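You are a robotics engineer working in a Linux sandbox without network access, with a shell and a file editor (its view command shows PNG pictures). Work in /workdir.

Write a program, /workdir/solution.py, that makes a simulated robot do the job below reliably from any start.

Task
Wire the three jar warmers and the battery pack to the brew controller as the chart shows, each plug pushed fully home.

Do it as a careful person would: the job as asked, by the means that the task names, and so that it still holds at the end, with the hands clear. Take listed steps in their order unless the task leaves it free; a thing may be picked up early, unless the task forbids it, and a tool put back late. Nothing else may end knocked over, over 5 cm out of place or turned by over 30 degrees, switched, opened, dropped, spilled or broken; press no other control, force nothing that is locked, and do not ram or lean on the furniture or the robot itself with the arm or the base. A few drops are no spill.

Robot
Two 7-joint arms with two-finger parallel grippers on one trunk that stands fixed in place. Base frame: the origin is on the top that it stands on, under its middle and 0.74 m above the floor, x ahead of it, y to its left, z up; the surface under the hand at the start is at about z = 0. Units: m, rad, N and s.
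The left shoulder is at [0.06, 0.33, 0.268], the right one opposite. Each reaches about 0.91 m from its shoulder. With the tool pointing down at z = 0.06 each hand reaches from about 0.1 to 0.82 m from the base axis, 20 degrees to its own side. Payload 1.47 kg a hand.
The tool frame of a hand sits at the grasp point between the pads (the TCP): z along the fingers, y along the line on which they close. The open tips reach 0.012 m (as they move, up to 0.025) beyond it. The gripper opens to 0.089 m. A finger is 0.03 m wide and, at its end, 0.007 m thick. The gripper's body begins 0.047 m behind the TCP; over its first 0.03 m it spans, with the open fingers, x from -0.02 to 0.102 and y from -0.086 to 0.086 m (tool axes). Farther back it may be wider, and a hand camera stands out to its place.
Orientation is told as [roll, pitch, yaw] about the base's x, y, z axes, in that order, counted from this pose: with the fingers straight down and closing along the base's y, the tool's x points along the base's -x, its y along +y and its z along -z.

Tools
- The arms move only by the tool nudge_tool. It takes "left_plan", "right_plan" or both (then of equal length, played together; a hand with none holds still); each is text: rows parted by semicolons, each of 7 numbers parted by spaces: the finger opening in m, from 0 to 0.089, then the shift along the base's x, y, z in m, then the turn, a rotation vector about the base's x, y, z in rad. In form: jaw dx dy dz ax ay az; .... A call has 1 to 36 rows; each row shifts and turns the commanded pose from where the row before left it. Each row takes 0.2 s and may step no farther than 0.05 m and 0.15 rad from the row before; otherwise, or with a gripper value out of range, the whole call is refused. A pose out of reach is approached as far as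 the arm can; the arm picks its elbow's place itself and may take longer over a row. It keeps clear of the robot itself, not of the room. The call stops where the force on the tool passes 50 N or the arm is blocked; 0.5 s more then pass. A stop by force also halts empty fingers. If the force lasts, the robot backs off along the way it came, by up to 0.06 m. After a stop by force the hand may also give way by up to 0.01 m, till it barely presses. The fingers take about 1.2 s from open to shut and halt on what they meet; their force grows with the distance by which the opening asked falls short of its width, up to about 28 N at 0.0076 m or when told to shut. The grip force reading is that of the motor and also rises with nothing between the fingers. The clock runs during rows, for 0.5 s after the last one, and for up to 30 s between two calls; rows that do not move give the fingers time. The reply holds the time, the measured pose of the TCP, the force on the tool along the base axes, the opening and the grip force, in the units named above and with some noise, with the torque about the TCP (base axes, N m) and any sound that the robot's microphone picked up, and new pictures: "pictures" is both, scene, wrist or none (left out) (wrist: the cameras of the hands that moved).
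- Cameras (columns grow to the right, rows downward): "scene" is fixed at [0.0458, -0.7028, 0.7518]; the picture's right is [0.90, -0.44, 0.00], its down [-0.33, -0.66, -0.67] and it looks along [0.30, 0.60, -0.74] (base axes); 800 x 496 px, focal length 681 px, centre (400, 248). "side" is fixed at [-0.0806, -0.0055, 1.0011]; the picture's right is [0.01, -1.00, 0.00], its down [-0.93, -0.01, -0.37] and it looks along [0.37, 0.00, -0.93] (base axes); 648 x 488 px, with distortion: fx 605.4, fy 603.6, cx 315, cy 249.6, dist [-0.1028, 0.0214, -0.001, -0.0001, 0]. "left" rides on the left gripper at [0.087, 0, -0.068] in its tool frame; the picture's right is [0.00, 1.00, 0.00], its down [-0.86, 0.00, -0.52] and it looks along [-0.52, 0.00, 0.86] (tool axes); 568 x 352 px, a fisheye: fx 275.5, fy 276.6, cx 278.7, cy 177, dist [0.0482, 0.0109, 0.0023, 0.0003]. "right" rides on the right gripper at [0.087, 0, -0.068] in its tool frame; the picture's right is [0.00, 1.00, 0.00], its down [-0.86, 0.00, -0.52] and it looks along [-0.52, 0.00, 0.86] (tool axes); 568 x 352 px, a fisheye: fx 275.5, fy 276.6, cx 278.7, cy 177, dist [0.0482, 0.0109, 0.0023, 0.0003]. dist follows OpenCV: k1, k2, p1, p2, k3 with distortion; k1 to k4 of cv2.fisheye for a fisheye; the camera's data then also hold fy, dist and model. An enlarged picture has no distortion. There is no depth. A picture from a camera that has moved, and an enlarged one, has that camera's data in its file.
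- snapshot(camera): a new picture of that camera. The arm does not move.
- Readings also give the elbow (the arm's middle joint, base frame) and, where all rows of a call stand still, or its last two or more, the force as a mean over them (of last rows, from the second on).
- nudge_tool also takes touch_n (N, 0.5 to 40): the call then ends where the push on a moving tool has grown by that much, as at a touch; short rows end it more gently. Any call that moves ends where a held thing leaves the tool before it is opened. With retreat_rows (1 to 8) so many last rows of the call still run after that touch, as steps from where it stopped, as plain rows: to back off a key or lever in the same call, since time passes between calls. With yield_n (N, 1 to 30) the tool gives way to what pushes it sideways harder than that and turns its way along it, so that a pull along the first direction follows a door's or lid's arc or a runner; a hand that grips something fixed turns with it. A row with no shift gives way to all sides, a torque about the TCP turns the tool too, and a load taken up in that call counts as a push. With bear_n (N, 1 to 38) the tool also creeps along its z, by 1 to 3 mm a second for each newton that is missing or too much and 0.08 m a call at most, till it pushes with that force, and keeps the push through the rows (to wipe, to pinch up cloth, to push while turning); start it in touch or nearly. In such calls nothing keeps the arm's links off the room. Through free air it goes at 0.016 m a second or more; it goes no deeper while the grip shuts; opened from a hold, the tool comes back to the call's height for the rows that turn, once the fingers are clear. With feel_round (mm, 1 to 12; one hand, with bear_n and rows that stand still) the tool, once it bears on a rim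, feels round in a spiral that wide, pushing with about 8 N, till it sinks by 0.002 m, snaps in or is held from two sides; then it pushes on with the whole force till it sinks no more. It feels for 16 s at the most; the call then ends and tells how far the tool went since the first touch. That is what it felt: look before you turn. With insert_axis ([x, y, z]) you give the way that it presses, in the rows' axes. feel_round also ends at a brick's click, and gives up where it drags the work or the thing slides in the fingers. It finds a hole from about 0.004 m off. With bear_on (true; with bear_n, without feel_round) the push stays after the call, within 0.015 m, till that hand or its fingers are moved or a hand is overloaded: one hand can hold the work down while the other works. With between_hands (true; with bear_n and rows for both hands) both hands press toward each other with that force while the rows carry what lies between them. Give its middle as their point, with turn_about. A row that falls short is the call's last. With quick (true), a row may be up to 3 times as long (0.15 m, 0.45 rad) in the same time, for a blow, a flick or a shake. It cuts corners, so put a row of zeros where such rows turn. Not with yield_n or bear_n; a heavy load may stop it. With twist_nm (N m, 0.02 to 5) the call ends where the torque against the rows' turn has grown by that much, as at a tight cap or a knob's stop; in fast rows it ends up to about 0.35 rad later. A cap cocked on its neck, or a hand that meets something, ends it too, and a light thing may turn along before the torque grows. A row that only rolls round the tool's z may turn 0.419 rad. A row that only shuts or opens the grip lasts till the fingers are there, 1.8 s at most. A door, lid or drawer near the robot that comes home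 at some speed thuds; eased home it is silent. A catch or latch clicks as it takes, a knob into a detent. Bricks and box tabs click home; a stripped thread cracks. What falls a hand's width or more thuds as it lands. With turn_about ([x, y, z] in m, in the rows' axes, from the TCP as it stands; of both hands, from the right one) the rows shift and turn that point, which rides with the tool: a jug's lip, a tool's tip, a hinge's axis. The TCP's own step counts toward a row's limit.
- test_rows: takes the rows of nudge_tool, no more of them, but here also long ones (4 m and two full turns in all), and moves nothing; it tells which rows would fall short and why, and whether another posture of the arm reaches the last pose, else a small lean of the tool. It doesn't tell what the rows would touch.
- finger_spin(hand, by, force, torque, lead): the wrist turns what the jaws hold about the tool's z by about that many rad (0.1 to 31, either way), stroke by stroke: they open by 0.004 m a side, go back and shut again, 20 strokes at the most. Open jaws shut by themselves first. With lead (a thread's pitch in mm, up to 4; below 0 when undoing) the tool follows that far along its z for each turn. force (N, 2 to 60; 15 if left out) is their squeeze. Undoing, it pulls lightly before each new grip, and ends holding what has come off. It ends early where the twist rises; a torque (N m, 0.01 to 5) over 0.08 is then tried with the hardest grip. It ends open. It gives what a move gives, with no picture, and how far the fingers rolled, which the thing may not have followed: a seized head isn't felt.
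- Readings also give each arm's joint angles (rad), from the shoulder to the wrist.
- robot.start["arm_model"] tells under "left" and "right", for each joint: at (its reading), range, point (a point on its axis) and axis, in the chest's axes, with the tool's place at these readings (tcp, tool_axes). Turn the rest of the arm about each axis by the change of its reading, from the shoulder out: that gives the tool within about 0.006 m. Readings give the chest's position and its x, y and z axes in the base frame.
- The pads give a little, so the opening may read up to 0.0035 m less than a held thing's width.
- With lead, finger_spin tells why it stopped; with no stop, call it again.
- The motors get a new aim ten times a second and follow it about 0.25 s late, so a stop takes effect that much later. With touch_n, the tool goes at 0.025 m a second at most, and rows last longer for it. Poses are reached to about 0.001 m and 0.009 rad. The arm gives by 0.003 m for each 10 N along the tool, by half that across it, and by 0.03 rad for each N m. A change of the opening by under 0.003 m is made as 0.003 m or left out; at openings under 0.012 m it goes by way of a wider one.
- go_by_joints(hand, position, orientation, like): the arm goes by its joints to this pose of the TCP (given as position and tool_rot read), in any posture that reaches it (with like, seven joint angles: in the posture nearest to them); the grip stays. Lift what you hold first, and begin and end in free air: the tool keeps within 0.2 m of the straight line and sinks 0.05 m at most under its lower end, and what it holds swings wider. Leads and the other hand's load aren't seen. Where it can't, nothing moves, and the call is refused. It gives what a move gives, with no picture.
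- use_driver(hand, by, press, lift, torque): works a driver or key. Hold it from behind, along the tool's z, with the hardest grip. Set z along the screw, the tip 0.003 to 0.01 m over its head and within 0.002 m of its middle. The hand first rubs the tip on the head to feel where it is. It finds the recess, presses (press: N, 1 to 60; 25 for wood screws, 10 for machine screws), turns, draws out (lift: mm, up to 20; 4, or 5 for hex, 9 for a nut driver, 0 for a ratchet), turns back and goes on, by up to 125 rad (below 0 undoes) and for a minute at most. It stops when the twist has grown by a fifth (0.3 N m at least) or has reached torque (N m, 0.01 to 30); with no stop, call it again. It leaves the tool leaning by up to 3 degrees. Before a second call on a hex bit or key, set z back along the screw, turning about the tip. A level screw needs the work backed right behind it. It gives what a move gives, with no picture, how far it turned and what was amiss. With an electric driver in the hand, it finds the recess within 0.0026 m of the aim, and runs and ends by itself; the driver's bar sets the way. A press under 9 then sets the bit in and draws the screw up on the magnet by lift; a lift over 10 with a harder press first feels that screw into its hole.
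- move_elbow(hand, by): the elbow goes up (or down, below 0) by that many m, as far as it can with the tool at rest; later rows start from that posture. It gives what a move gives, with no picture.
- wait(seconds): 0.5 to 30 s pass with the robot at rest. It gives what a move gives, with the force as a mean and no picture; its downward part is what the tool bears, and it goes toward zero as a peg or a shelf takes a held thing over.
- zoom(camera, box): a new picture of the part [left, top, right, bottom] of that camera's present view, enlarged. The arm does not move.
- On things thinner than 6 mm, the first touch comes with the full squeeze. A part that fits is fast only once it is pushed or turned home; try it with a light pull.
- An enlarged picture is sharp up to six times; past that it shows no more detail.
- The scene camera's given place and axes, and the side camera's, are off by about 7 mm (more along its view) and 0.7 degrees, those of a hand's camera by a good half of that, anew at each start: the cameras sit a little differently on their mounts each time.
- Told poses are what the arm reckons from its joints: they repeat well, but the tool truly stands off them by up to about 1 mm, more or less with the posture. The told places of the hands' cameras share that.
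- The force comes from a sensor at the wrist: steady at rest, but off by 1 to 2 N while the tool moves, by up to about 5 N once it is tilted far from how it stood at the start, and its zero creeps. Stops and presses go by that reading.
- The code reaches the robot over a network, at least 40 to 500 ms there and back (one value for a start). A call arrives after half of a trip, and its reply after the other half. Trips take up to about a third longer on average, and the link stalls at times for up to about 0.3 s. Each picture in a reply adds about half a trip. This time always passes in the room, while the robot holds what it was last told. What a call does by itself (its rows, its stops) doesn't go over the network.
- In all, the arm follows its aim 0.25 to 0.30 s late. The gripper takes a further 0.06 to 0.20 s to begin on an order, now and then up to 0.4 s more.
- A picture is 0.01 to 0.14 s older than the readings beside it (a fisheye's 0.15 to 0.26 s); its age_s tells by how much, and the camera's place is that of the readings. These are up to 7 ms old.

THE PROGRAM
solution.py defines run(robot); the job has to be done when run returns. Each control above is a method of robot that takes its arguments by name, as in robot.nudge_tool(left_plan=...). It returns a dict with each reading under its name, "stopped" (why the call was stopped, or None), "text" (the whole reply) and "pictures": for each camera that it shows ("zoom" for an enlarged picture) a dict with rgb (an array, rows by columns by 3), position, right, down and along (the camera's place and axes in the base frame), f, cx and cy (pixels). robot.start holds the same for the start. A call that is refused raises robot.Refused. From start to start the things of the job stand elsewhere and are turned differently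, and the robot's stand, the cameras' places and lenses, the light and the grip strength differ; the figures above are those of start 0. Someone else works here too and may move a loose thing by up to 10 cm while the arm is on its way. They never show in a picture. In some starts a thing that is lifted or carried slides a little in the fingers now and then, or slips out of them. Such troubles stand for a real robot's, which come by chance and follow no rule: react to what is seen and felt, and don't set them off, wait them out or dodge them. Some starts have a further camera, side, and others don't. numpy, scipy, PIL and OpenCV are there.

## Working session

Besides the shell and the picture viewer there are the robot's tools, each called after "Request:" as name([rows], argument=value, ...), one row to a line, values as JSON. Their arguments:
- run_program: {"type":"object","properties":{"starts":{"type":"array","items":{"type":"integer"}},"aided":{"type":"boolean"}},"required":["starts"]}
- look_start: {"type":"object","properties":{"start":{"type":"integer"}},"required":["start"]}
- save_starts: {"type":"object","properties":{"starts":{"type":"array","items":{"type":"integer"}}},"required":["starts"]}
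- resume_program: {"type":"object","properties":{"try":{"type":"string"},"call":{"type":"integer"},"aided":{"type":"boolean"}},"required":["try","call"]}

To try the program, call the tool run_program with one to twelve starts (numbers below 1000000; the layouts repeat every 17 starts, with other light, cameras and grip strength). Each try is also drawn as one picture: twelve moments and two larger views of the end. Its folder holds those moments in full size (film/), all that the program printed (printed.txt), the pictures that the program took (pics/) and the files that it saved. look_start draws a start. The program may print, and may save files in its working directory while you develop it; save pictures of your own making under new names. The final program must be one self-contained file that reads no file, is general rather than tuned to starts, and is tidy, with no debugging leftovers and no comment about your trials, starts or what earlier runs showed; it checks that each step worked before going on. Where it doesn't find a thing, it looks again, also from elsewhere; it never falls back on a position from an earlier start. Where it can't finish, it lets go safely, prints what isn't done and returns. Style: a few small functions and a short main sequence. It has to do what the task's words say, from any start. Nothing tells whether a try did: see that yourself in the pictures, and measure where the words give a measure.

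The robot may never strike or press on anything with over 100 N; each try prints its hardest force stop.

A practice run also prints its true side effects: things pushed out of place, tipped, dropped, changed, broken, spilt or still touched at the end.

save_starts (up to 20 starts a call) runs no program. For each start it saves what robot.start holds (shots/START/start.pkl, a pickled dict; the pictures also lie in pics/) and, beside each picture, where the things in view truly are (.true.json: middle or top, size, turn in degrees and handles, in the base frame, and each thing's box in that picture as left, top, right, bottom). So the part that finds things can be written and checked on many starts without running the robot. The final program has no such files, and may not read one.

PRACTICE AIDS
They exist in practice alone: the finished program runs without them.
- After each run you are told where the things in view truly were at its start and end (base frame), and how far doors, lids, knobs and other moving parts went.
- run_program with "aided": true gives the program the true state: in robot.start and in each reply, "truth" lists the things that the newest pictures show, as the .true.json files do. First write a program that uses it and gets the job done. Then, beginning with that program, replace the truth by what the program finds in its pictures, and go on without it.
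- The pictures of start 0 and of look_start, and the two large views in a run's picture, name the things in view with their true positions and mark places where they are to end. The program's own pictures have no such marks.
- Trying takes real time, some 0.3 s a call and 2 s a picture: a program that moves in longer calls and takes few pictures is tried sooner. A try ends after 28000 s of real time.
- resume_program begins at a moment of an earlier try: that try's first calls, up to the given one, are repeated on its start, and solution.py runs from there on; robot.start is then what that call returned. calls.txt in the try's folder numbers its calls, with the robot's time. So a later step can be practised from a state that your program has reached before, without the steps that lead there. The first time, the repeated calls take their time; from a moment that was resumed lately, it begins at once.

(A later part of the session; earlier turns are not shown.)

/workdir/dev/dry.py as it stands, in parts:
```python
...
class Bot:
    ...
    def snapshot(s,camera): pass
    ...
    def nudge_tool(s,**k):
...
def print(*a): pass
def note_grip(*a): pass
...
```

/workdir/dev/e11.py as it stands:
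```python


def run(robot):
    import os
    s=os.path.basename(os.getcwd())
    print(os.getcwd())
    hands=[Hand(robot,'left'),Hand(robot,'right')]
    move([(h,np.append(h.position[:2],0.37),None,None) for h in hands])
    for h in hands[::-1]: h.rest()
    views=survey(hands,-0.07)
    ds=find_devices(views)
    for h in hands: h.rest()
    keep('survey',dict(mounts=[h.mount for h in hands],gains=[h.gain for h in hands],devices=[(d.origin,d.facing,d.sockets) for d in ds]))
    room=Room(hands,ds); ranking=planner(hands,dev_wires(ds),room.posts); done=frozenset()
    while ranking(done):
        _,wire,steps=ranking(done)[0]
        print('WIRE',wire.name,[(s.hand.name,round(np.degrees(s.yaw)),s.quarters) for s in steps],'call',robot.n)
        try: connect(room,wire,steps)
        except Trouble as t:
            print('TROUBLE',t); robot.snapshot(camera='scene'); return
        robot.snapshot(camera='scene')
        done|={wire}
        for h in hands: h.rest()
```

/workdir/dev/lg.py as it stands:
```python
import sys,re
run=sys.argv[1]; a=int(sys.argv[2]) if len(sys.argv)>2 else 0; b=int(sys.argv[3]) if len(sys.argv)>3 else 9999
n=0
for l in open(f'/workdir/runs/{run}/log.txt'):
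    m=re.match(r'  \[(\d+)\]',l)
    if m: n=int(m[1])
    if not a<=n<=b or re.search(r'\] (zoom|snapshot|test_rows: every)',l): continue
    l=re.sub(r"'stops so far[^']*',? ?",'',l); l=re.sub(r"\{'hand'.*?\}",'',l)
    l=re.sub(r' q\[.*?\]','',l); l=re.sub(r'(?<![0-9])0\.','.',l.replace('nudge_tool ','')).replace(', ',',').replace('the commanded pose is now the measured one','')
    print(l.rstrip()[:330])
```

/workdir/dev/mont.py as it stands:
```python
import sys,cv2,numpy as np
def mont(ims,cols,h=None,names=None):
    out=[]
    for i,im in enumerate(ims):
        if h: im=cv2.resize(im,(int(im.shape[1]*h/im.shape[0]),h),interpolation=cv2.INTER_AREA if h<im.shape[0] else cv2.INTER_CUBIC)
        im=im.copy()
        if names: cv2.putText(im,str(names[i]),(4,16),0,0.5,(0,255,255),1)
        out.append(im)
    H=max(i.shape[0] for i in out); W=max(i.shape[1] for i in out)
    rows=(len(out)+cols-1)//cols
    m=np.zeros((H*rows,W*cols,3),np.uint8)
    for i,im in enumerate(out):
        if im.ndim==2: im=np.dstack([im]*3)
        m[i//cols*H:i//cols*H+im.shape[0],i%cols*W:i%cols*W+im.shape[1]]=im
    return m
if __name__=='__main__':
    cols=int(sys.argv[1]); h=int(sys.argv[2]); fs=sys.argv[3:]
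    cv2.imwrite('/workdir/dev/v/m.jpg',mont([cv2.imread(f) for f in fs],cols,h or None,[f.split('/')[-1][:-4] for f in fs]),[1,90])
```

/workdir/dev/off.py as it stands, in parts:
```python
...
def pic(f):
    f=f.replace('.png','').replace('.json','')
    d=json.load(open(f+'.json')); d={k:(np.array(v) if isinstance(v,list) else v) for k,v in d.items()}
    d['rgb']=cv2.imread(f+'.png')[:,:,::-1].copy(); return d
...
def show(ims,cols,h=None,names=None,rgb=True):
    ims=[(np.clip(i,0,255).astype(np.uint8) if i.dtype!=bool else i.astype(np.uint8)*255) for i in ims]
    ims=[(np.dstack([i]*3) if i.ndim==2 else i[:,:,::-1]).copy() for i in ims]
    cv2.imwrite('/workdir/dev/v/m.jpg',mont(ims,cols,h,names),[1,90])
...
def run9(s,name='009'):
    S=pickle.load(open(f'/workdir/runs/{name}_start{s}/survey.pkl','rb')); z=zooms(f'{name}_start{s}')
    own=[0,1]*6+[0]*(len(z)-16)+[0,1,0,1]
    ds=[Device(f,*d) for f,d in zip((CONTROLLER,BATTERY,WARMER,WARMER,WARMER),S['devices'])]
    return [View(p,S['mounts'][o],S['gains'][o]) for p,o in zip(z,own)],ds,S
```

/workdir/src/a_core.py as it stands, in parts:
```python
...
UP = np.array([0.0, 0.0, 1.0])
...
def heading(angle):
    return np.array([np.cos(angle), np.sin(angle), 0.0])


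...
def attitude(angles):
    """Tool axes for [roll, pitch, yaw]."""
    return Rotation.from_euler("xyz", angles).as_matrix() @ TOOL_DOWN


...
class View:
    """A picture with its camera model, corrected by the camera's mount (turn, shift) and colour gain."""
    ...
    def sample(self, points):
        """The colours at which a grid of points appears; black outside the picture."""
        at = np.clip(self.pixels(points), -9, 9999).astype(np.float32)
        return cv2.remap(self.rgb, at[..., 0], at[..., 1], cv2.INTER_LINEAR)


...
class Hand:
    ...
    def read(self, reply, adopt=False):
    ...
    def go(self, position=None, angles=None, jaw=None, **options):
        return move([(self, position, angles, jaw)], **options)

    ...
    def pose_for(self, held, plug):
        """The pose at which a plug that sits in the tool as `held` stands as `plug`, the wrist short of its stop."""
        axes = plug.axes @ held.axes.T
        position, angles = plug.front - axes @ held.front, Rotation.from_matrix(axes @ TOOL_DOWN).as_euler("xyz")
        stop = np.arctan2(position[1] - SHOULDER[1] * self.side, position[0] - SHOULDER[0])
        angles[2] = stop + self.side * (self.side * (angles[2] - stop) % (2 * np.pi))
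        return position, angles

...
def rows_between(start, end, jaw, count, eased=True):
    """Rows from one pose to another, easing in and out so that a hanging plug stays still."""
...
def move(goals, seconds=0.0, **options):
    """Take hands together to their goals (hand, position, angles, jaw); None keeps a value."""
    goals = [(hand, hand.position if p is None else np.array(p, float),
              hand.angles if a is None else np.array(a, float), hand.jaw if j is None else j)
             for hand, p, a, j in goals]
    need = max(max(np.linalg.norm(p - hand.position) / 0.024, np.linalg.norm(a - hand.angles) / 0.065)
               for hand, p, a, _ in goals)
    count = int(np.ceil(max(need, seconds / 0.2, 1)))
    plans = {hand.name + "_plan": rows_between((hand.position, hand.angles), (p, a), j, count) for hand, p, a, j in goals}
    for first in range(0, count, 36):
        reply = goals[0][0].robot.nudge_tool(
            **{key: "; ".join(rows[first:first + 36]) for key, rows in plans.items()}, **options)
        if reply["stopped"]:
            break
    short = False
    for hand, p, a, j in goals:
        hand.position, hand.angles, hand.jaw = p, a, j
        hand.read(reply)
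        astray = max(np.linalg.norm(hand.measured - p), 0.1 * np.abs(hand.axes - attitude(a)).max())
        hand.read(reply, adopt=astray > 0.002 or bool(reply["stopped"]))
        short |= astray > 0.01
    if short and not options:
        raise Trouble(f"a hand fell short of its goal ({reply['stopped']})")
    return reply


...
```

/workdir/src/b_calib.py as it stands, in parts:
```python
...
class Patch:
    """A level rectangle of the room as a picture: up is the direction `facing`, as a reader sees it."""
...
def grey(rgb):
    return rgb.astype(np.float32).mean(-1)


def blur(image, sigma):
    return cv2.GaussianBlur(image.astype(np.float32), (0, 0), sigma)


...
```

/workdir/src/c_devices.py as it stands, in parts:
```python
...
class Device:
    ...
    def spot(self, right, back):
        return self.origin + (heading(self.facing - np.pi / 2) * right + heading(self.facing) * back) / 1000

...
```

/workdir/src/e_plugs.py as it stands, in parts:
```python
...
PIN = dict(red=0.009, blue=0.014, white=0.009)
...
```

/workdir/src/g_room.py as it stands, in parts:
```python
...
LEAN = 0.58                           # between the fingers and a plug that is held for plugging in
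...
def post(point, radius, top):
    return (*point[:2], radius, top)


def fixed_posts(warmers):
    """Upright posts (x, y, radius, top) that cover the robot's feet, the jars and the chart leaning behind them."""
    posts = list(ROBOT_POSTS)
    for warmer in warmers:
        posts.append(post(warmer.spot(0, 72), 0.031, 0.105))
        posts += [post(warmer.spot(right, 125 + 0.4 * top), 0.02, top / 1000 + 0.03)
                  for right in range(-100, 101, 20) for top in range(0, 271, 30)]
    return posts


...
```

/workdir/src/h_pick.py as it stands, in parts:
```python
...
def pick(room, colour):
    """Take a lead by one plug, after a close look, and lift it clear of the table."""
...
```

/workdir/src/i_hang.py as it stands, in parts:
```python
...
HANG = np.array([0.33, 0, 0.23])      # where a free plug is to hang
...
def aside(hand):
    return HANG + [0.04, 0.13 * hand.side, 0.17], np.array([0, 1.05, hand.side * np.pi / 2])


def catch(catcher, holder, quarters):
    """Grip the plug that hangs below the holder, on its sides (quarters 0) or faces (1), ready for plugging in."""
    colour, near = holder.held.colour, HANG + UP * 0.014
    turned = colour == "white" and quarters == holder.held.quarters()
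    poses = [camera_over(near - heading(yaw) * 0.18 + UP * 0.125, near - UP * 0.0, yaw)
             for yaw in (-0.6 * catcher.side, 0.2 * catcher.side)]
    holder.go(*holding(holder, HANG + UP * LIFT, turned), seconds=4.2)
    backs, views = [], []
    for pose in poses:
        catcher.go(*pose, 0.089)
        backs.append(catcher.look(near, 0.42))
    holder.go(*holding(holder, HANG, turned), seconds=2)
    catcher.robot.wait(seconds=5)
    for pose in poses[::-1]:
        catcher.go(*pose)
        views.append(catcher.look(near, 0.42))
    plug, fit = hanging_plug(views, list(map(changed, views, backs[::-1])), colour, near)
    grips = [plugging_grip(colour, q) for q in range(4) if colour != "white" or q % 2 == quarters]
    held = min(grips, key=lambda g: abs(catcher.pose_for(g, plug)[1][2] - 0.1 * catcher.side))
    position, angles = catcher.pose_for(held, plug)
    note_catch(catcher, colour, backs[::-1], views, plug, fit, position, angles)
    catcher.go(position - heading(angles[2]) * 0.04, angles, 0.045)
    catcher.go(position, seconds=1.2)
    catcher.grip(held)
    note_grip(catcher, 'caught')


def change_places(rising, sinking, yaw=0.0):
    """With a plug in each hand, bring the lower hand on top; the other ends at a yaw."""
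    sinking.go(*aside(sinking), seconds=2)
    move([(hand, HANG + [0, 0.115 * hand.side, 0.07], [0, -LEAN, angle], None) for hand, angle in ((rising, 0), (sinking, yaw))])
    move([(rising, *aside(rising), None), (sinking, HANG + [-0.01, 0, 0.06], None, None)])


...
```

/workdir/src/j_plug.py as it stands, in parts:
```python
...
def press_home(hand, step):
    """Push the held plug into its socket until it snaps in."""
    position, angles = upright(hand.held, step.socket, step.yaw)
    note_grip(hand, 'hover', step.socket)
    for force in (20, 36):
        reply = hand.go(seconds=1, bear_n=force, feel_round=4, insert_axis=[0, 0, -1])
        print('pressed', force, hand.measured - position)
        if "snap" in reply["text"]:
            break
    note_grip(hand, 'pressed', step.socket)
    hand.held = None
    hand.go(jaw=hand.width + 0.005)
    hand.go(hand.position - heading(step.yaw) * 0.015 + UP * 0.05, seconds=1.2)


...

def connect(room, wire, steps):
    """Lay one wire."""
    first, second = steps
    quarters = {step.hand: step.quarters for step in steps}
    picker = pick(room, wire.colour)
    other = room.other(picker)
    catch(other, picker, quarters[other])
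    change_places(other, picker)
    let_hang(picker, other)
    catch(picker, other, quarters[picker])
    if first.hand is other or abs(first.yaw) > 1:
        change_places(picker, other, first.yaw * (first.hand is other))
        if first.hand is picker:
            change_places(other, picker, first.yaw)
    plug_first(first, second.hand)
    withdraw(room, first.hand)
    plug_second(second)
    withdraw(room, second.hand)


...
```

View /workdir/runs/017_start23/film.png

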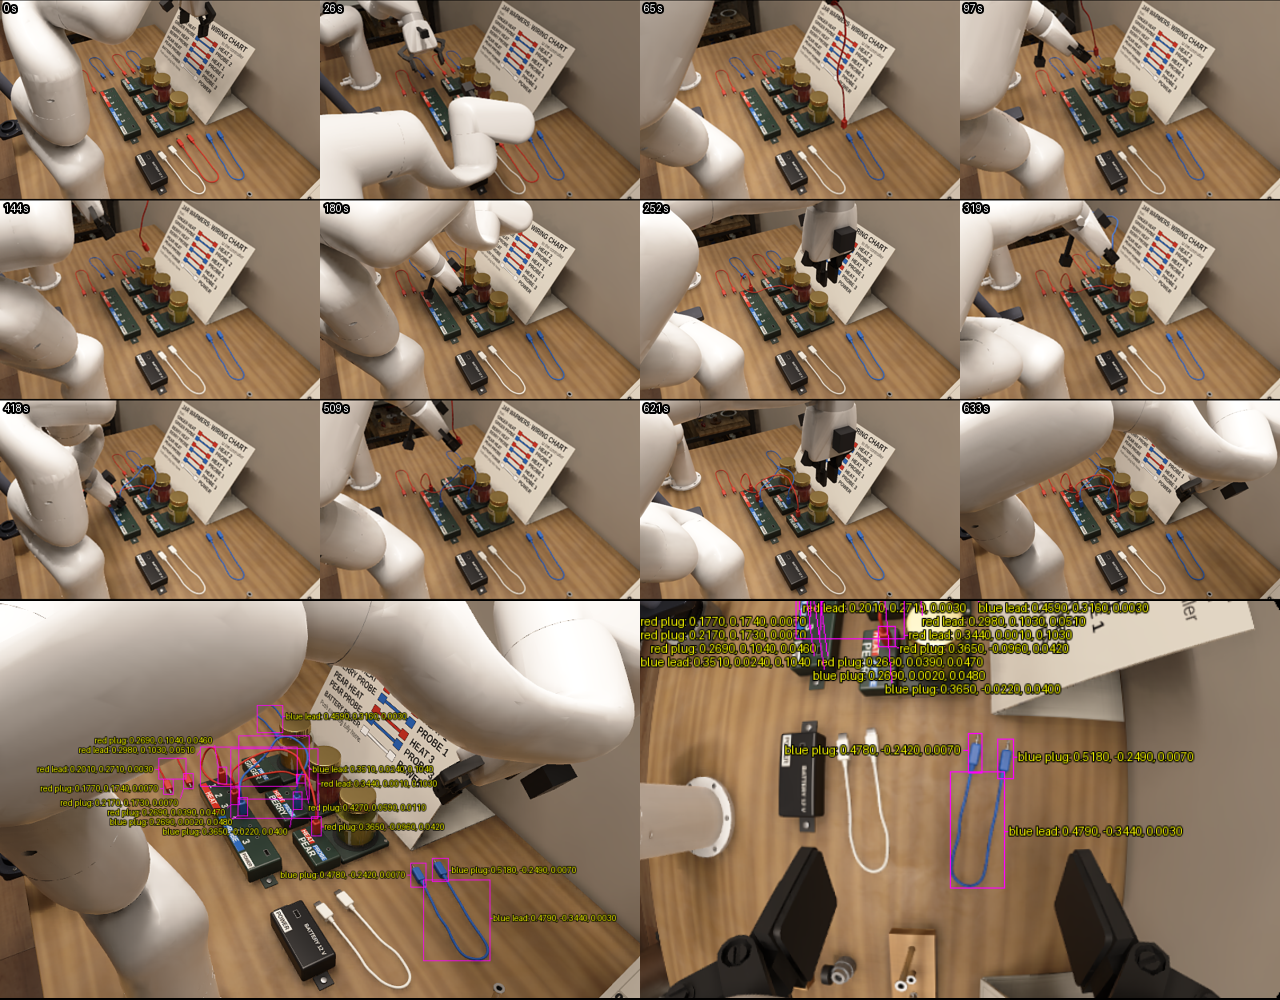

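```bash
cd /workdir && python dev/lg.py 017_start23 71 84; python dev/lg.py 017_start23 160 165;  python dev/lg.py 017_start23 232 236; ls runs/017_start23/pics | tr '\n' ' '
```

```text
GRIP caught right red call 71 width .0133 truth ([-.0,-.3,-1.0],(-152.0,24))
  [72] t=157.6 L p[.3697,.1288,.3991] r[-.012,1.049,1.552] f[-.4,.7,-1.7] w.0129/27.9
  [73] t=165.2 L p[.3297,.1137,.2999] r[.009,-.586,-.013] f[.1,.4,.1] w.0133/28.2 R p[.3303,-.1159,.301] r[-.004,-.578,.009] f[2.3,-.3,.4] w.0129/28.0
  [74] t=172.8 L p[.3194,-.0007,.2899] r[.009,-.586,-.013] f[.1,.5,.0] w.0133/27.6 R p[.3695,-.1308,.4] r[.014,1.045,-1.555] f[.2,.3,-3.0] w.0133/28.1
  [75] t=176.4 L p[.3556,.0205,.2477] r[.0,-.597,-.005] f[2.0,2.3,11.3] w.0133/28.1 R p[.4146,.0246,.4615] r[.009,1.038,-1.562] f[-1.5,-1.9,-14.6] w.0133/28.5
  [76] t=180.0 L p[.3564,.0209,.075] r[-.002,-.59,.001] f[3.0,3.1,18.1] w.0133/28.2 R p[.4135,.0242,.2932] r[-.002,1.038,-1.569] f[-2.2,-2.8,-20.5] w.0133/27.2
GRIP hover left red call 78 width .0133 truth ([1.2,.1,.0],(.0,3)) ('front-socket',[2.6,-.9,13.8])
  [79] t=197.0 L p[.3559,.0217,.0867] r[.0,-.576,-.016] f[1.5,1.5,8.1] w.0129/27.7 {'bear_n': 20,'feel_round': 4,'insert_axis': [0,0,-1]} ['the left tool went since the first touch: [-.0007,.0008,.0114]']
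pressed 20 [ .0018 -.0001  .0254]
  [80] t=213.8 L p[.3569,.0197,.0859] r[.0,-.576,-.016] f[1.5,1.7,8.5] w.0129/28.1 {'bear_n': 36,'feel_round': 4,'insert_axis': [0,0,-1]} ['the left tool went since the first touch: [.0006,-.0019,-.0005]']
pressed 36 [ .0028 -.0021  .0246]
GRIP pressed left red call 81 width .0129 truth ([1.0,.5,.3],(-1.0,4)) ('front-socket',[2.7,-2.3,24.6])
  [82] t=215.4 L p[.3567,.0196,.0859] r[.004,-.573,-.016] f[.1,.6,.3] w.0178/.1
  [83] t=217.2 L p[.3392,.02,.1324] r[.008,-.569,-.023] f[.1,.7,.4] w.0178/.1
  [84] t=220.0 L p[.2794,.18,.272] r[.007,-.569,-.023] f[.0,.4,.3] w.0178/.2
GRIP hover right blue call 160 width .0133 truth ([-1.1,-.1,-2.9],(.0,1)) ('front-socket',[.6,1.0,17.2])
  [161] t=401.2 R p[.2586,.0024,.0691] r[-.007,-.597,-.003] f[1.7,-.2,.1] w.0133/28.1 {'bear_n': 20,'feel_round': 4,'insert_axis': [0,0,-1]} ['the right tool went since the first touch: [-.0008,.0007,-.0055]','stopped in row 5 (right hand): it sank and bears again,or is held from two sides; ']
pressed 20 [.0004 .0012 .0042]
  [162] t=418.2 R p[.2594,.0029,.069] r[.0,-.586,-.049] f[-.8,2.1,.3] w.0129/28.0 {'bear_n': 36,'feel_round': 4,'insert_axis': [0,0,-1]} ['the right tool went since the first touch: [.0009,.0001,-.0001]']
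pressed 36 [.0012 .0017 .0041]
GRIP pressed right blue call 163 width .0129 truth ([-1.7,-.3,-1.9],(-3.0,0)) ('front-socket',[1.3,1.1,4.2])
  [164] t=419.4 R p[.2615,-.0,.0691] r[-.005,-.595,-.045] f[2.0,-.7,.4] w.0178/.0
  [165] t=421.1 R p[.2465,.0002,.1188] r[-.004,-.595,-.047] f[2.2,-.2,.7] w.0178/.1
GRIP hover right red call 232 width .0133 truth ([.7,.5,1.0],(.0,2)) ('front-socket',[.0,.3,13.5])
  [233] t=599.3 R p[.2573,.0406,.0685] r[-.014,-.588,.023] f[6.8,-9.1,5.8] w.0133/27.7 {'bear_n': 20,'feel_round': 4,'insert_axis': [0,0,-1]} ['the right tool went since the first touch: [-.0004,.0008,-.0021]']
pressed 20 [-.0007  .0013  .0038]
  [234] t=609.1 R p[.2567,.0356,.0641] r[.134,-.605,.009] f[2.0,-.5,.3] w.0133/28.1 {'bear_n': 36,'feel_round': 4,'insert_axis': [0,0,-1]} ['the right tool went since the first touch: [-.0005,-.0051,-.0043]','heard: snap','stopped in row 5 (right hand): it sank and bears again,or is held from two sides; ']
pressed 36 [-.0013 -.0037 -.0006]
GRIP pressed right red call 235 width .0133 truth ([.8,-.7,.6],(4.0,5)) ('front-socket',[-.7,1.0,-.1])
  [236] t=610.5 R p[.2567,.0355,.064] r[.135,-.604,.009] f[1.8,-.7,.0] w.0178/.1
000_left.json 000_left.png 000_right.json 000_right.png 000_scene.json 000_scene.png 000_side.json 000_side.png 007_zoom.json 007_zoom.png 008_zoom.json 008_zoom.png 011_zoom.json 011_zoom.png 012_zoom.json 012_zoom.png 014_zoom.json 014_zoom.png 015_zoom.json 015_zoom.png 018_zoom.json 018_zoom.png 019_zoom.json 019_zoom.png 022_zoom.json 022_zoom.png 023_zoom.json 023_zoom.png 025_zoom.json 025_zoom.png 026_zoom.json 026_zoom.png 031_zoom.json 031_zoom.png 033_zoom.json 033_zoom.png 038_zoom.json 038_zoom.png 049_zoom.json 049_zoom.png 051_zoom.json 051_zoom.png 057_zoom.json 057_zoom.png 059_zoom.json 059_zoom.png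 064_zoom.json 064_zoom.png 078_zoom.json 078_zoom.png 080_zoom.json 080_zoom.png 085_zoom.json 085_zoom.png 087_zoom.json 087_zoom.png 092_zoom.json 092_zoom.png 100_scene.json 100_scene.png 101_zoom.json 101_zoom.png 106_zoom.json 106_zoom.png 114_scene.json 114_scene.png 115_zoom.json 115_zoom.png 117_zoom.json 117_zoom.png 123_scene.json 123_scene.png 127_zoom.json 127_zoom.png 128_zoom.json 128_zoom.png 132_zoom.json 132_zoom.png 142_zoom.json 142_zoom.png 144_zoom.json 144_zoom.png 148_zoom.json 148_zoom.png 151_zoom.json 151_zoom.png 155_zoom.json 155_zoom.png 166_zoom.json 166_zoom.png 168_zoom.json 168_zoom.png 172_zoom.json 172_zoom.png 175_zoom.json 175_zoom.png 179_zoom.json 179_zoom.png 182_scene.json 182_scene.png 183_zoom.json 183_zoom.png 185_zoom.json 185_zoom.png 193_scene.json 193_scene.png 194_zoom.json 194_zoom.png 197_zoom.json 197_zoom.png 203_scene.json 203_scene.png 207_zoom.json 207_zoom.png 208_zoom.json 208_zoom.png 212_zoom.json 212_zoom.png 221_zoom.json 221_zoom.png 223_zoom.json 223_zoom.png 227_zoom.json 227_zoom.png 229_zoom.json 229_zoom.png 234_zoom.json 234_zoom.png 244_zoom.json 244_zoom.png 246_zoom.json 246_zoom.png 250_zoom.json 250_zoom.png 252_zoom.json 252_zoom.png 257_zoom.json 257_zoom.png 260_scene.json 260_scene.png 261_zoom.json 261_zoom.png 263_zoom.json 263_zoom.png 270_scene.json 270_scene.png 271_zoom.json 271_zoom.png 274_zoom.json 274_zoom.png 280_scene.json 280_scene.png 284_zoom.json 284_zoom.png 285_zoom.json 285_zoom.png 287_zoom.json 287_zoom.png 288_zoom.json 288_zoom.png 290_zoom.json 290_zoom.png 291_zoom.json 291_zoom.png 292_scene.json 292_scene.png 
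```

```bash
cd /workdir/runs/017_start23/pics && python ../../../dev/mont.py 4 400 064_zoom.png 085_zoom.png 087_zoom.png 092_zoom.png 100_scene.png 101_zoom.png 106_zoom.png 115_zoom.png
```

```text
(no output)
```

View /workdir/dev/v/m.jpg

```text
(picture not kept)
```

```bash
cd /workdir/runs/017_start23/pics && python ../../../dev/mont.py 3 400 194_zoom.png 197_zoom.png 271_zoom.png 274_zoom.png 117_zoom.png 183_zoom.png
```

```text
(no output)
```

View /workdir/dev/v/m.jpg

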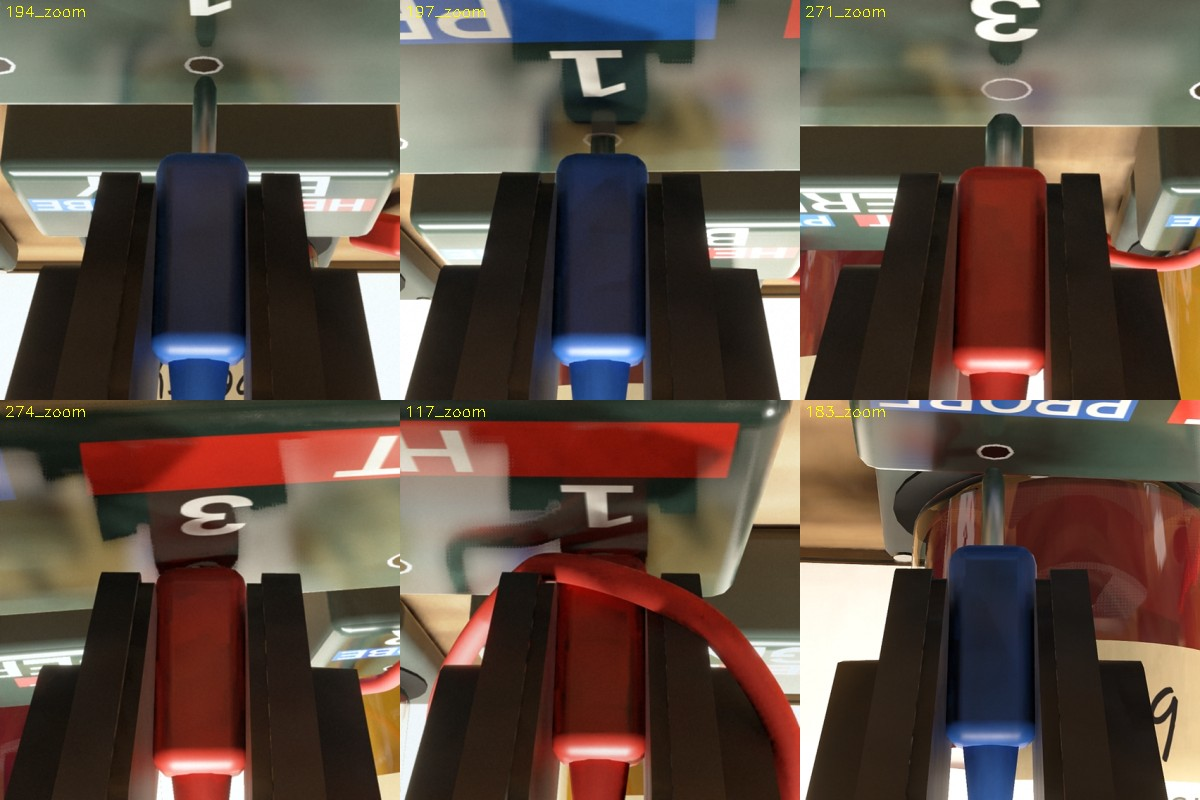

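```bash
cd /workdir
ls shots/0/pics; python - <<'E'
import sys; sys.path.insert(0,'dev')
from off import *
ims=[]
for s in range(17):
    p=pic(f'shots/{s}/pics/000_scene'); v=View(p)
    P=Patch(np.array([0.33,-0.03,0.0]),0,0.7,1.1,0.002); ims.append(v.sample(P.points))
show(ims,4,None,list(range(17)))
E
```

```text
000_left.json
000_left.png
000_left.true.json
000_right.json
000_right.png
000_right.true.json
000_scene.json
000_scene.png
000_scene.true.json
000_side.json
000_side.png
000_side.true.json
```

View /workdir/dev/v/m.jpg

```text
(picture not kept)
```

```bash
cd /workdir && python - <<'E'
import sys; sys.path.insert(0,'dev')
from off import *
for s in (0,23,26,31):
    V,ds,S=run9(s)
    mid=np.mean([w.origin for w in ds[2:]],0)
    vs=[V[8],V[10],V[12],V[11],V[9]]
    best=[]
    def plane(x0,sl,step=0.002):
        yy,zz=np.meshgrid(np.arange(0.26,-0.26,-step),np.arange(0.32,-0.02,-step))
        return np.dstack([mid[0]+x0+sl*zz,mid[1]+yy,zz])
    for x0 in np.arange(0.12,0.19,0.003):
        for sl in np.arange(0.2,0.7,0.02):
            P=plane(x0,sl)[40:120,60:200]
            m=[grey(v.sample(P)) for v in vs]; ok=[(a>5) for a in m]
            m=[a-blur(a,4) for a in m]; sc=0
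            for i in (0,1,3,4):
                k=cv2.erode(np.uint8(ok[i]&ok[2]),np.ones((13,13)))>0
                if k.sum()>300: sc+=np.corrcoef(m[i][k],m[2][k])[0,1]
            best.append((sc,x0,sl))
    sc,x0,sl=max(best); print(s,mid,sorted(best)[-3:])
    if s==23: show([v.sample(plane(x0,sl,0.001)) for v in vs],3)
E
```

```text
0 [ 0.3475 -0.0517  0.0283] [(np.float64(1.5348061284253998), np.float64(0.15600000000000003), np.float64(0.5599999999999998)), (np.float64(1.5382003655697205), np.float64(0.17100000000000004), np.float64(0.4399999999999999)), (np.float64(1.566597009716231), np.float64(0.15300000000000002), np.float64(0.5999999999999999))]
23 [ 0.3489 -0.0001  0.0281] [(np.float64(1.4636009207621739), np.float64(0.135), np.float64(0.6599999999999997)), (np.float64(1.4703876145447154), np.float64(0.15000000000000002), np.float64(0.5199999999999998)), (np.float64(1.5094940352829331), np.float64(0.14700000000000002), np.float64(0.5599999999999998))]
26 [ 0.2983 -0.0497  0.0288] [(np.float64(2.216735492628994), np.float64(0.15000000000000002), np.float64(0.6199999999999999)), (np.float64(2.226535728031428), np.float64(0.14700000000000002), np.float64(0.6399999999999998)), (np.float64(2.243917052114745), np.float64(0.15300000000000002), np.float64(0.5799999999999998))]
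31 [ 0.2985 -0.1488  0.0281] [(np.float64(1.7565693775872302), np.float64(0.14400000000000002), np.float64(0.6599999999999997)), (np.float64(1.8396584423321247), np.float64(0.15300000000000002), np.float64(0.5599999999999998)), (np.float64(1.8846950902018937), np.float64(0.14700000000000002), np.float64(0.6199999999999999))]
```

View /workdir/dev/v/m.jpg

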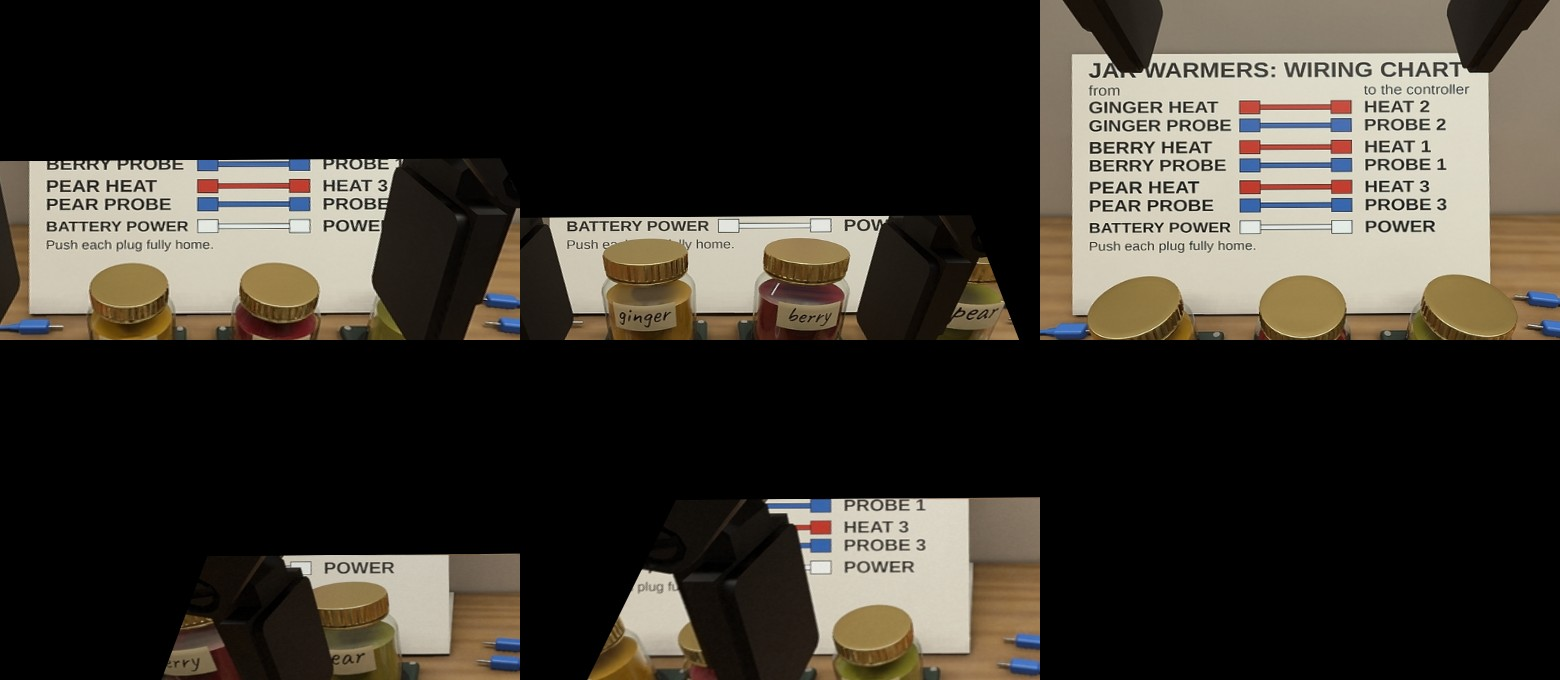

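```bash
cd /workdir && python - <<'E'
p='src/g_room.py'; s=open(p).read()
s=s.replace('''        posts += [post(warmer.spot(right, 125 + 0.4 * top), 0.02, top / 1000 + 0.03)
                  for right in range(-100, 101, 20) for top in range(0, 271, 30)]''','''        posts += [post(warmer.spot(right, 172 + 0.45 * top), 0.02, top / 1000 + 0.015)
                  for right in range(-100, 101, 20) for top in range(0, 271, 30)]''')
open(p,'w').write(s)
p='src/a_core.py'; s=open(p).read()
s=s.replace('''    plans = {hand.name + "_plan": rows_between((hand.position, hand.angles), (p, a), j, count) for hand, p, a, j in goals}''','''    plans = {hand.name + "_plan": rows_between((hand.position, hand.angles), (p, a), j, count, eased=not options)
             for hand, p, a, j in goals}''')
open(p,'w').write(s)
p='src/i_hang.py'; s=open(p).read()
s=s.replace('''    held = min(grips, key=lambda g: abs(catcher.pose_for(g, plug)[1][2] - 0.1 * catcher.side))''','''    held = max(grips, key=lambda g: np.sum(plug.axes @ g.axes.T * attitude([0, -LEAN, 0.1 * catcher.side])))''')
s=s.replace('''    move([(hand, HANG + [0, 0.115 * hand.side, 0.07], [0, -LEAN, angle], None) for hand, angle in ((rising, 0), (sinking, yaw))])
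    move([(rising, *aside(rising), None), (sinking, HANG + [-0.01, 0, 0.06], None, None)])''','''    move([(hand, HANG + [0, 0.115 * hand.side, 0.07], UP * angle, None) for hand, angle in ((rising, 0), (sinking, yaw))])
    rising.robot.snapshot(camera='scene')
    move([(rising, *aside(rising), None), (sinking, HANG + [-0.01, 0, 0.06], [0, -LEAN, yaw], None)])''')
open(p,'w').write(s)
p='src/j_plug.py'; s=open(p).read()
old=s[s.index("    for force in (20, 36):"):s.index("    note_grip(hand, 'pressed'")]
new='''    pin = PIN[hand.held.colour]
    heard = hand.go(position, seconds=(pin + 0.003) / 0.005, touch_n=7)["text"]
    print('touched', hand.measured - position, hand.force)
    if hand.measured[2] - position[2] > pin - 0.002:
        heard += hand.go(seconds=1, bear_n=15, feel_round=4, insert_axis=[0, 0, -1])["text"]
        print('felt', hand.measured - position, hand.force)
    start = hand.position
    for depth in (0.002, 0.004, 0.006, 0.008, 0.010, 0.012, 0.014):
        if "snap" not in heard or depth < 0.005:
            reply = hand.robot.nudge_tool(**{hand.name + "_plan": "; ".join(rows_between((start, hand.angles), (start + (heading(step.yaw) * 0.27 - UP) * 0.002, hand.angles), 0, 2))})
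            heard += reply["text"]; hand.read(reply)
            print('pushed', depth, hand.measured - position, hand.force, "snap" in heard)
            hand.position = hand.position + (heading(step.yaw) * 0.27 - UP) * 0.002
            if hand.force[2] > 40: break
    hand.go(hand.measured, touch_n=40)
'''
s=s.replace(old,new)
s=s.replace('''def connect(room, wire, steps):
    """Lay one wire."""
    first, second = steps
    quarters = {step.hand: step.quarters for step in steps}
    picker = pick(room, wire.colour)
''','''def connect(room, wire, steps):
    """Lay one wire."""
    first, second = steps
    quarters = {step.hand: step.quarters for step in steps}
    picker = pick(room, wire.colour)
    print('PICKER', picker.name)
''')
open(p,'w').write(s)
E
dev/mk.sh dev/e11.py; cd dev; python dry.py 0 | head -40
```

```text
1098 solution.py
LAYOUT 0.184 -0.029
   L-red2 [('l', 0, 0), ('r', -20, 1)] pick 0 0
   R-red3 [('l', 0, 0), ('r', 15, 1)] pick 1 129
     plug_second:46 gap (0.255, 'upper', 'hand') cord 0.229 room 0.003 sv 0.058 
     ph:72 gap (0.266, 'upper', 'wrist') cord 0.200 room 0.003 sv 0.058 
     ph:74 gap (0.265, 'upper', 'hand') cord 0.000 room -0.000 sv 0.058 
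   M-blue1 [('l', 0, 0), ('r', 5, 1)] pick 0 278
   R-blue3 [('l', 5, 0), ('r', -10, 1)] pick 1 409
   L-blue2 [('l', 0, 0), ('r', 0, 1)] pick 0 555
     plug_first:36 gap (0.077, 'wrist', 'finger') cord 0.228 room 0.012 sv 0.038 
     ph:72 gap (0.065, 'wrist', 'finger') cord 0.244 room 0.012 sv 0.031 
     ph:74 gap (0.066, 'wrist', 'finger') cord 0.244 room 0.013 sv 0.031 
   M-red1 [('l', 0, 0), ('r', 0, 1)] pick 1 685
     ph:74 gap (0.164, 'upper', 'wrist') cord 0.000 room 0.004 sv 0.055 
   power [('l', 0, 0), ('r', -180, 1)] pick 0 832
     catch:57 gap (0.192, 'wrist', 'finger') cord 0.000 room 0.212 sv 0.018 
     catch:62 gap (0.058, 'wrist', 'fore') cord 0.000 room 0.306 sv 0.018 
     catch:57 gap (0.103, 'finger', 'wrist') cord 0.000 room 0.270 sv 0.026 
     catch:62 gap (0.032, 'fore', 'wrist') cord 0.000 room 0.295 sv 0.026 
```

Request:
run_program(starts=[0,23,36,38], aided=true)

```text
start 0: the program ran to its end; ended at 833 s after 328 calls; force stops 0; side effects: red lead2 b is still touched; picture: runs/018_start0/film.png
truly, at the start (base frame, m): red lead middle [0.148, 0.146, 0.003]; red plug middle [0.13, 0.048, 0.007], turned -178.0 degrees; red plug middle [0.17, 0.049, 0.007], turned -178.0 degrees; red lead middle [0.401, -0.366, 0.003]; red plug middle [0.381, -0.269, 0.007], turned -180.0 degrees; red plug middle [0.421, -0.269, 0.007], turned -180.0 degrees; red lead middle [0.386, 0.287, 0.003]; red plug middle [0.369, 0.189, 0.007], turned -178.0 degrees; red plug middle [0.409, 0.191, 0.007], turned -178.0 degrees; blue lead middle [0.473, -0.366, 0.003]; blue plug middle [0.453, -0.266, 0.007], turned -180.0 degrees; blue plug middle [0.493, -0.266, 0.007], turned -180.0 degrees; blue lead middle [0.287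, 0.239, 0.003]; blue plug middle [0.262, 0.141, 0.007], turned 177.0 degrees; blue plug middle [0.302, 0.139, 0.007], turned 177.0 degrees; blue lead middle [0.457, 0.285, 0.003]
truly, at the end (base frame, m): red lead middle [0.148, 0.146, 0.003]; red plug middle [0.13, 0.048, 0.007], turned -178.0 degrees; red plug middle [0.17, 0.049, 0.007], turned -178.0 degrees; red lead middle [0.401, -0.366, 0.003]; red plug middle [0.381, -0.269, 0.007], turned -180.0 degrees; red plug middle [0.421, -0.269, 0.007], turned -180.0 degrees; red lead middle [0.352, 0.034, 0.429]; red plug middle [0.361, 0.024, 0.265], turned 139.0 degrees; red plug middle [0.33, 0.062, 0.546], turned 87.0 degrees; blue lead middle [0.343, -0.051, 0.077]; blue plug middle [0.365, 0.046, 0.04], turned -90.0 degrees; blue plug middle [0.27, -0.08, 0.048], turned 0.0 degrees; blue lead middle [0.349, -0.043, 0.12]; blue plug middle [0.269, -0.048, 0.044], turned -1.0 degrees; blue plug middle [0.365, -0.072, 0.04], turned 92.0 degrees; blue lead middle [0.33, -0.112, 0.064]

start 23: the program ran to its end; ended at 1341 s after 611 calls; force stops 0; side effects: white lead6 b is still touched; picture: runs/018_start23/film.png
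truly, at the start (base frame, m): red lead middle [0.201, 0.271, 0.003]; red plug middle [0.177, 0.174, 0.007], turned 178.0 degrees; red plug middle [0.217, 0.173, 0.007], turned 178.0 degrees; red lead middle [0.4, -0.316, 0.003]; red plug middle [0.381, -0.219, 0.007], turned -180.0 degrees; red plug middle [0.421, -0.219, 0.007], turned 180.0 degrees; red lead middle [0.389, 0.316, 0.003]; red plug middle [0.368, 0.219, 0.007], turned -180.0 degrees; red plug middle [0.408, 0.219, 0.007], turned 180.0 degrees; blue lead middle [0.479, -0.344, 0.003]; blue plug middle [0.478, -0.242, 0.007], turned 169.0 degrees; blue plug middle [0.518, -0.249, 0.007], turned 169.0 degrees; blue lead middle [0.291, 0.343, 0.003]; blue plug middle [0.281, 0.242, 0.007], turned -175.0 degrees; blue plug middle [0.321, 0.246, 0.007], turned -175.0 degrees; blue lead middle [0.459, 0.316, 0.003]
truly, at the end (base frame, m): red lead middle [0.31, 0.131, 0.106]; red plug middle [0.366, 0.141, 0.046], turned -8.0 degrees; red plug middle [0.27, 0.072, 0.047], turned 90.0 degrees; red lead middle [0.337, 0.101, 0.094]; red plug middle [0.269, 0.104, 0.047], turned -91.0 degrees; red plug middle [0.365, 0.023, 0.042], turned 0.0 degrees; red lead middle [0.345, 0.005, 0.093]; red plug middle [0.365, -0.096, 0.042], turned 91.0 degrees; red plug middle [0.269, 0.04, 0.046], turned -2.0 degrees; blue lead middle [0.327, 0.028, 0.12]; blue plug middle [0.269, -0.03, 0.044], turned -91.0 degrees; blue plug middle [0.365, 0.096, 0.04], turned 10.0 degrees; blue lead middle [0.351, 0.029, 0.084]; blue plug middle [0.269, 0.002, 0.044], turned -1.0 degrees; blue plug middle [0.365, -0.022, 0.04], turned 93.0 degrees; blue lead middle [0.333, -0.059, 0.081]

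start 36: the program ran to its end; ended at 394 s after 175 calls; force stops 0; side effects: blue lead5 is still touched; picture: runs/018_start36/film.png
truly, at the start (base frame, m): red lead middle [0.125, 0.127, 0.003]; red plug middle [0.161, 0.034, 0.007], turned -147.0 degrees; red plug middle [0.194, 0.056, 0.007], turned -147.0 degrees; red lead middle [0.446, -0.432, 0.003]; red plug middle [0.43, -0.334, 0.007], turned 177.0 degrees; red plug middle [0.47, -0.335, 0.007], turned 177.0 degrees; red lead middle [0.439, 0.273, 0.003]; red plug middle [0.416, 0.176, 0.007], turned 179.0 degrees; red plug middle [0.456, 0.175, 0.007], turned 178.0 degrees; blue lead middle [0.552, -0.442, 0.003]; blue plug middle [0.528, -0.343, 0.007], turned -178.0 degrees; blue plug middle [0.568, -0.342, 0.007], turned -178.0 degrees; blue lead middle [0.236, 0.175, 0.003]; blue plug middle [0.263, 0.078, 0.007], turned -153.0 degrees; blue plug middle [0.298, 0.096, 0.007], turned -153.0 degrees; blue lead middle [0.509, 0.243, 0.003]
truly, at the end (base frame, m): red lead middle [0.125, 0.127, 0.003]; red plug middle [0.161, 0.034, 0.007], turned -147.0 degrees; red plug middle [0.194, 0.056, 0.007], turned -147.0 degrees; red lead middle [0.446, -0.432, 0.003]; red plug middle [0.43, -0.334, 0.007], turned 177.0 degrees; red plug middle [0.47, -0.335, 0.007], turned 177.0 degrees; red lead middle [0.439, 0.273, 0.003]; red plug middle [0.416, 0.176, 0.007], turned 179.0 degrees; red plug middle [0.456, 0.175, 0.007], turned 178.0 degrees; blue lead middle [0.552, -0.442, 0.003]; blue plug middle [0.528, -0.343, 0.007], turned -178.0 degrees; blue plug middle [0.568, -0.342, 0.007], turned -178.0 degrees; blue lead middle [0.398, -0.193, 0.121]; blue plug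 middle [0.319, -0.162, 0.045], turned -21.0 degrees; blue plug middle [0.415, -0.24, 0.04], turned 92.0 degrees; blue lead middle [0.447, -0.082, 0.089]

start 38: the program ran to its end; ended at 58 s after 33 calls; force stops 0; side effects: none; picture: runs/018_start38/film.png
truly, at the start (base frame, m): red lead middle [0.116, 0.128, 0.003]; red plug middle [0.079, 0.036, 0.007], turned 171.0 degrees; red plug middle [0.119, 0.029, 0.007], turned 170.0 degrees; red lead middle [0.351, -0.366, 0.003]; red plug middle [0.331, -0.269, 0.007], turned -180.0 degrees; red plug middle [0.371, -0.269, 0.007], turned -180.0 degrees; red lead middle [0.338, 0.266, 0.003]; red plug middle [0.318, 0.169, 0.007], turned -180.0 degrees; red plug middle [0.358, 0.169, 0.007], turned 180.0 degrees; blue lead middle [0.45, -0.393, 0.003]; blue plug middle [0.411, -0.299, 0.007], turned -169.0 degrees; blue plug middle [0.451, -0.291, 0.007], turned -169.0 degrees; blue lead middle [0.229, 0.245, 0.003]; blue plug middle [0.197, 0.148, 0.007], turned 173.0 degrees; blue plug middle [0.237, 0.143, 0.007], turned 173.0 degrees; blue lead middle [0.404, 0.271, 0.003]
truly, at the end (base frame, m): red lead middle [0.116, 0.128, 0.003]; red plug middle [0.079, 0.036, 0.007], turned 171.0 degrees; red plug middle [0.119, 0.029, 0.007], turned 170.0 degrees; red lead middle [0.351, -0.366, 0.003]; red plug middle [0.331, -0.269, 0.007], turned -180.0 degrees; red plug middle [0.371, -0.269, 0.007], turned -180.0 degrees; red lead middle [0.338, 0.266, 0.003]; red plug middle [0.318, 0.169, 0.007], turned -180.0 degrees; red plug middle [0.358, 0.169, 0.007], turned 180.0 degrees; blue lead middle [0.45, -0.393, 0.003]; blue plug middle [0.411, -0.299, 0.007], turned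 -169.0 degrees; blue plug middle [0.451, -0.291, 0.007], turned -169.0 degrees; blue lead middle [0.229, 0.245, 0.003]; blue plug middle [0.197, 0.148, 0.007], turned 173.0 degrees; blue plug middle [0.237, 0.143, 0.007], turned 173.0 degrees; blue lead middle [0.404, 0.271, 0.003]
```

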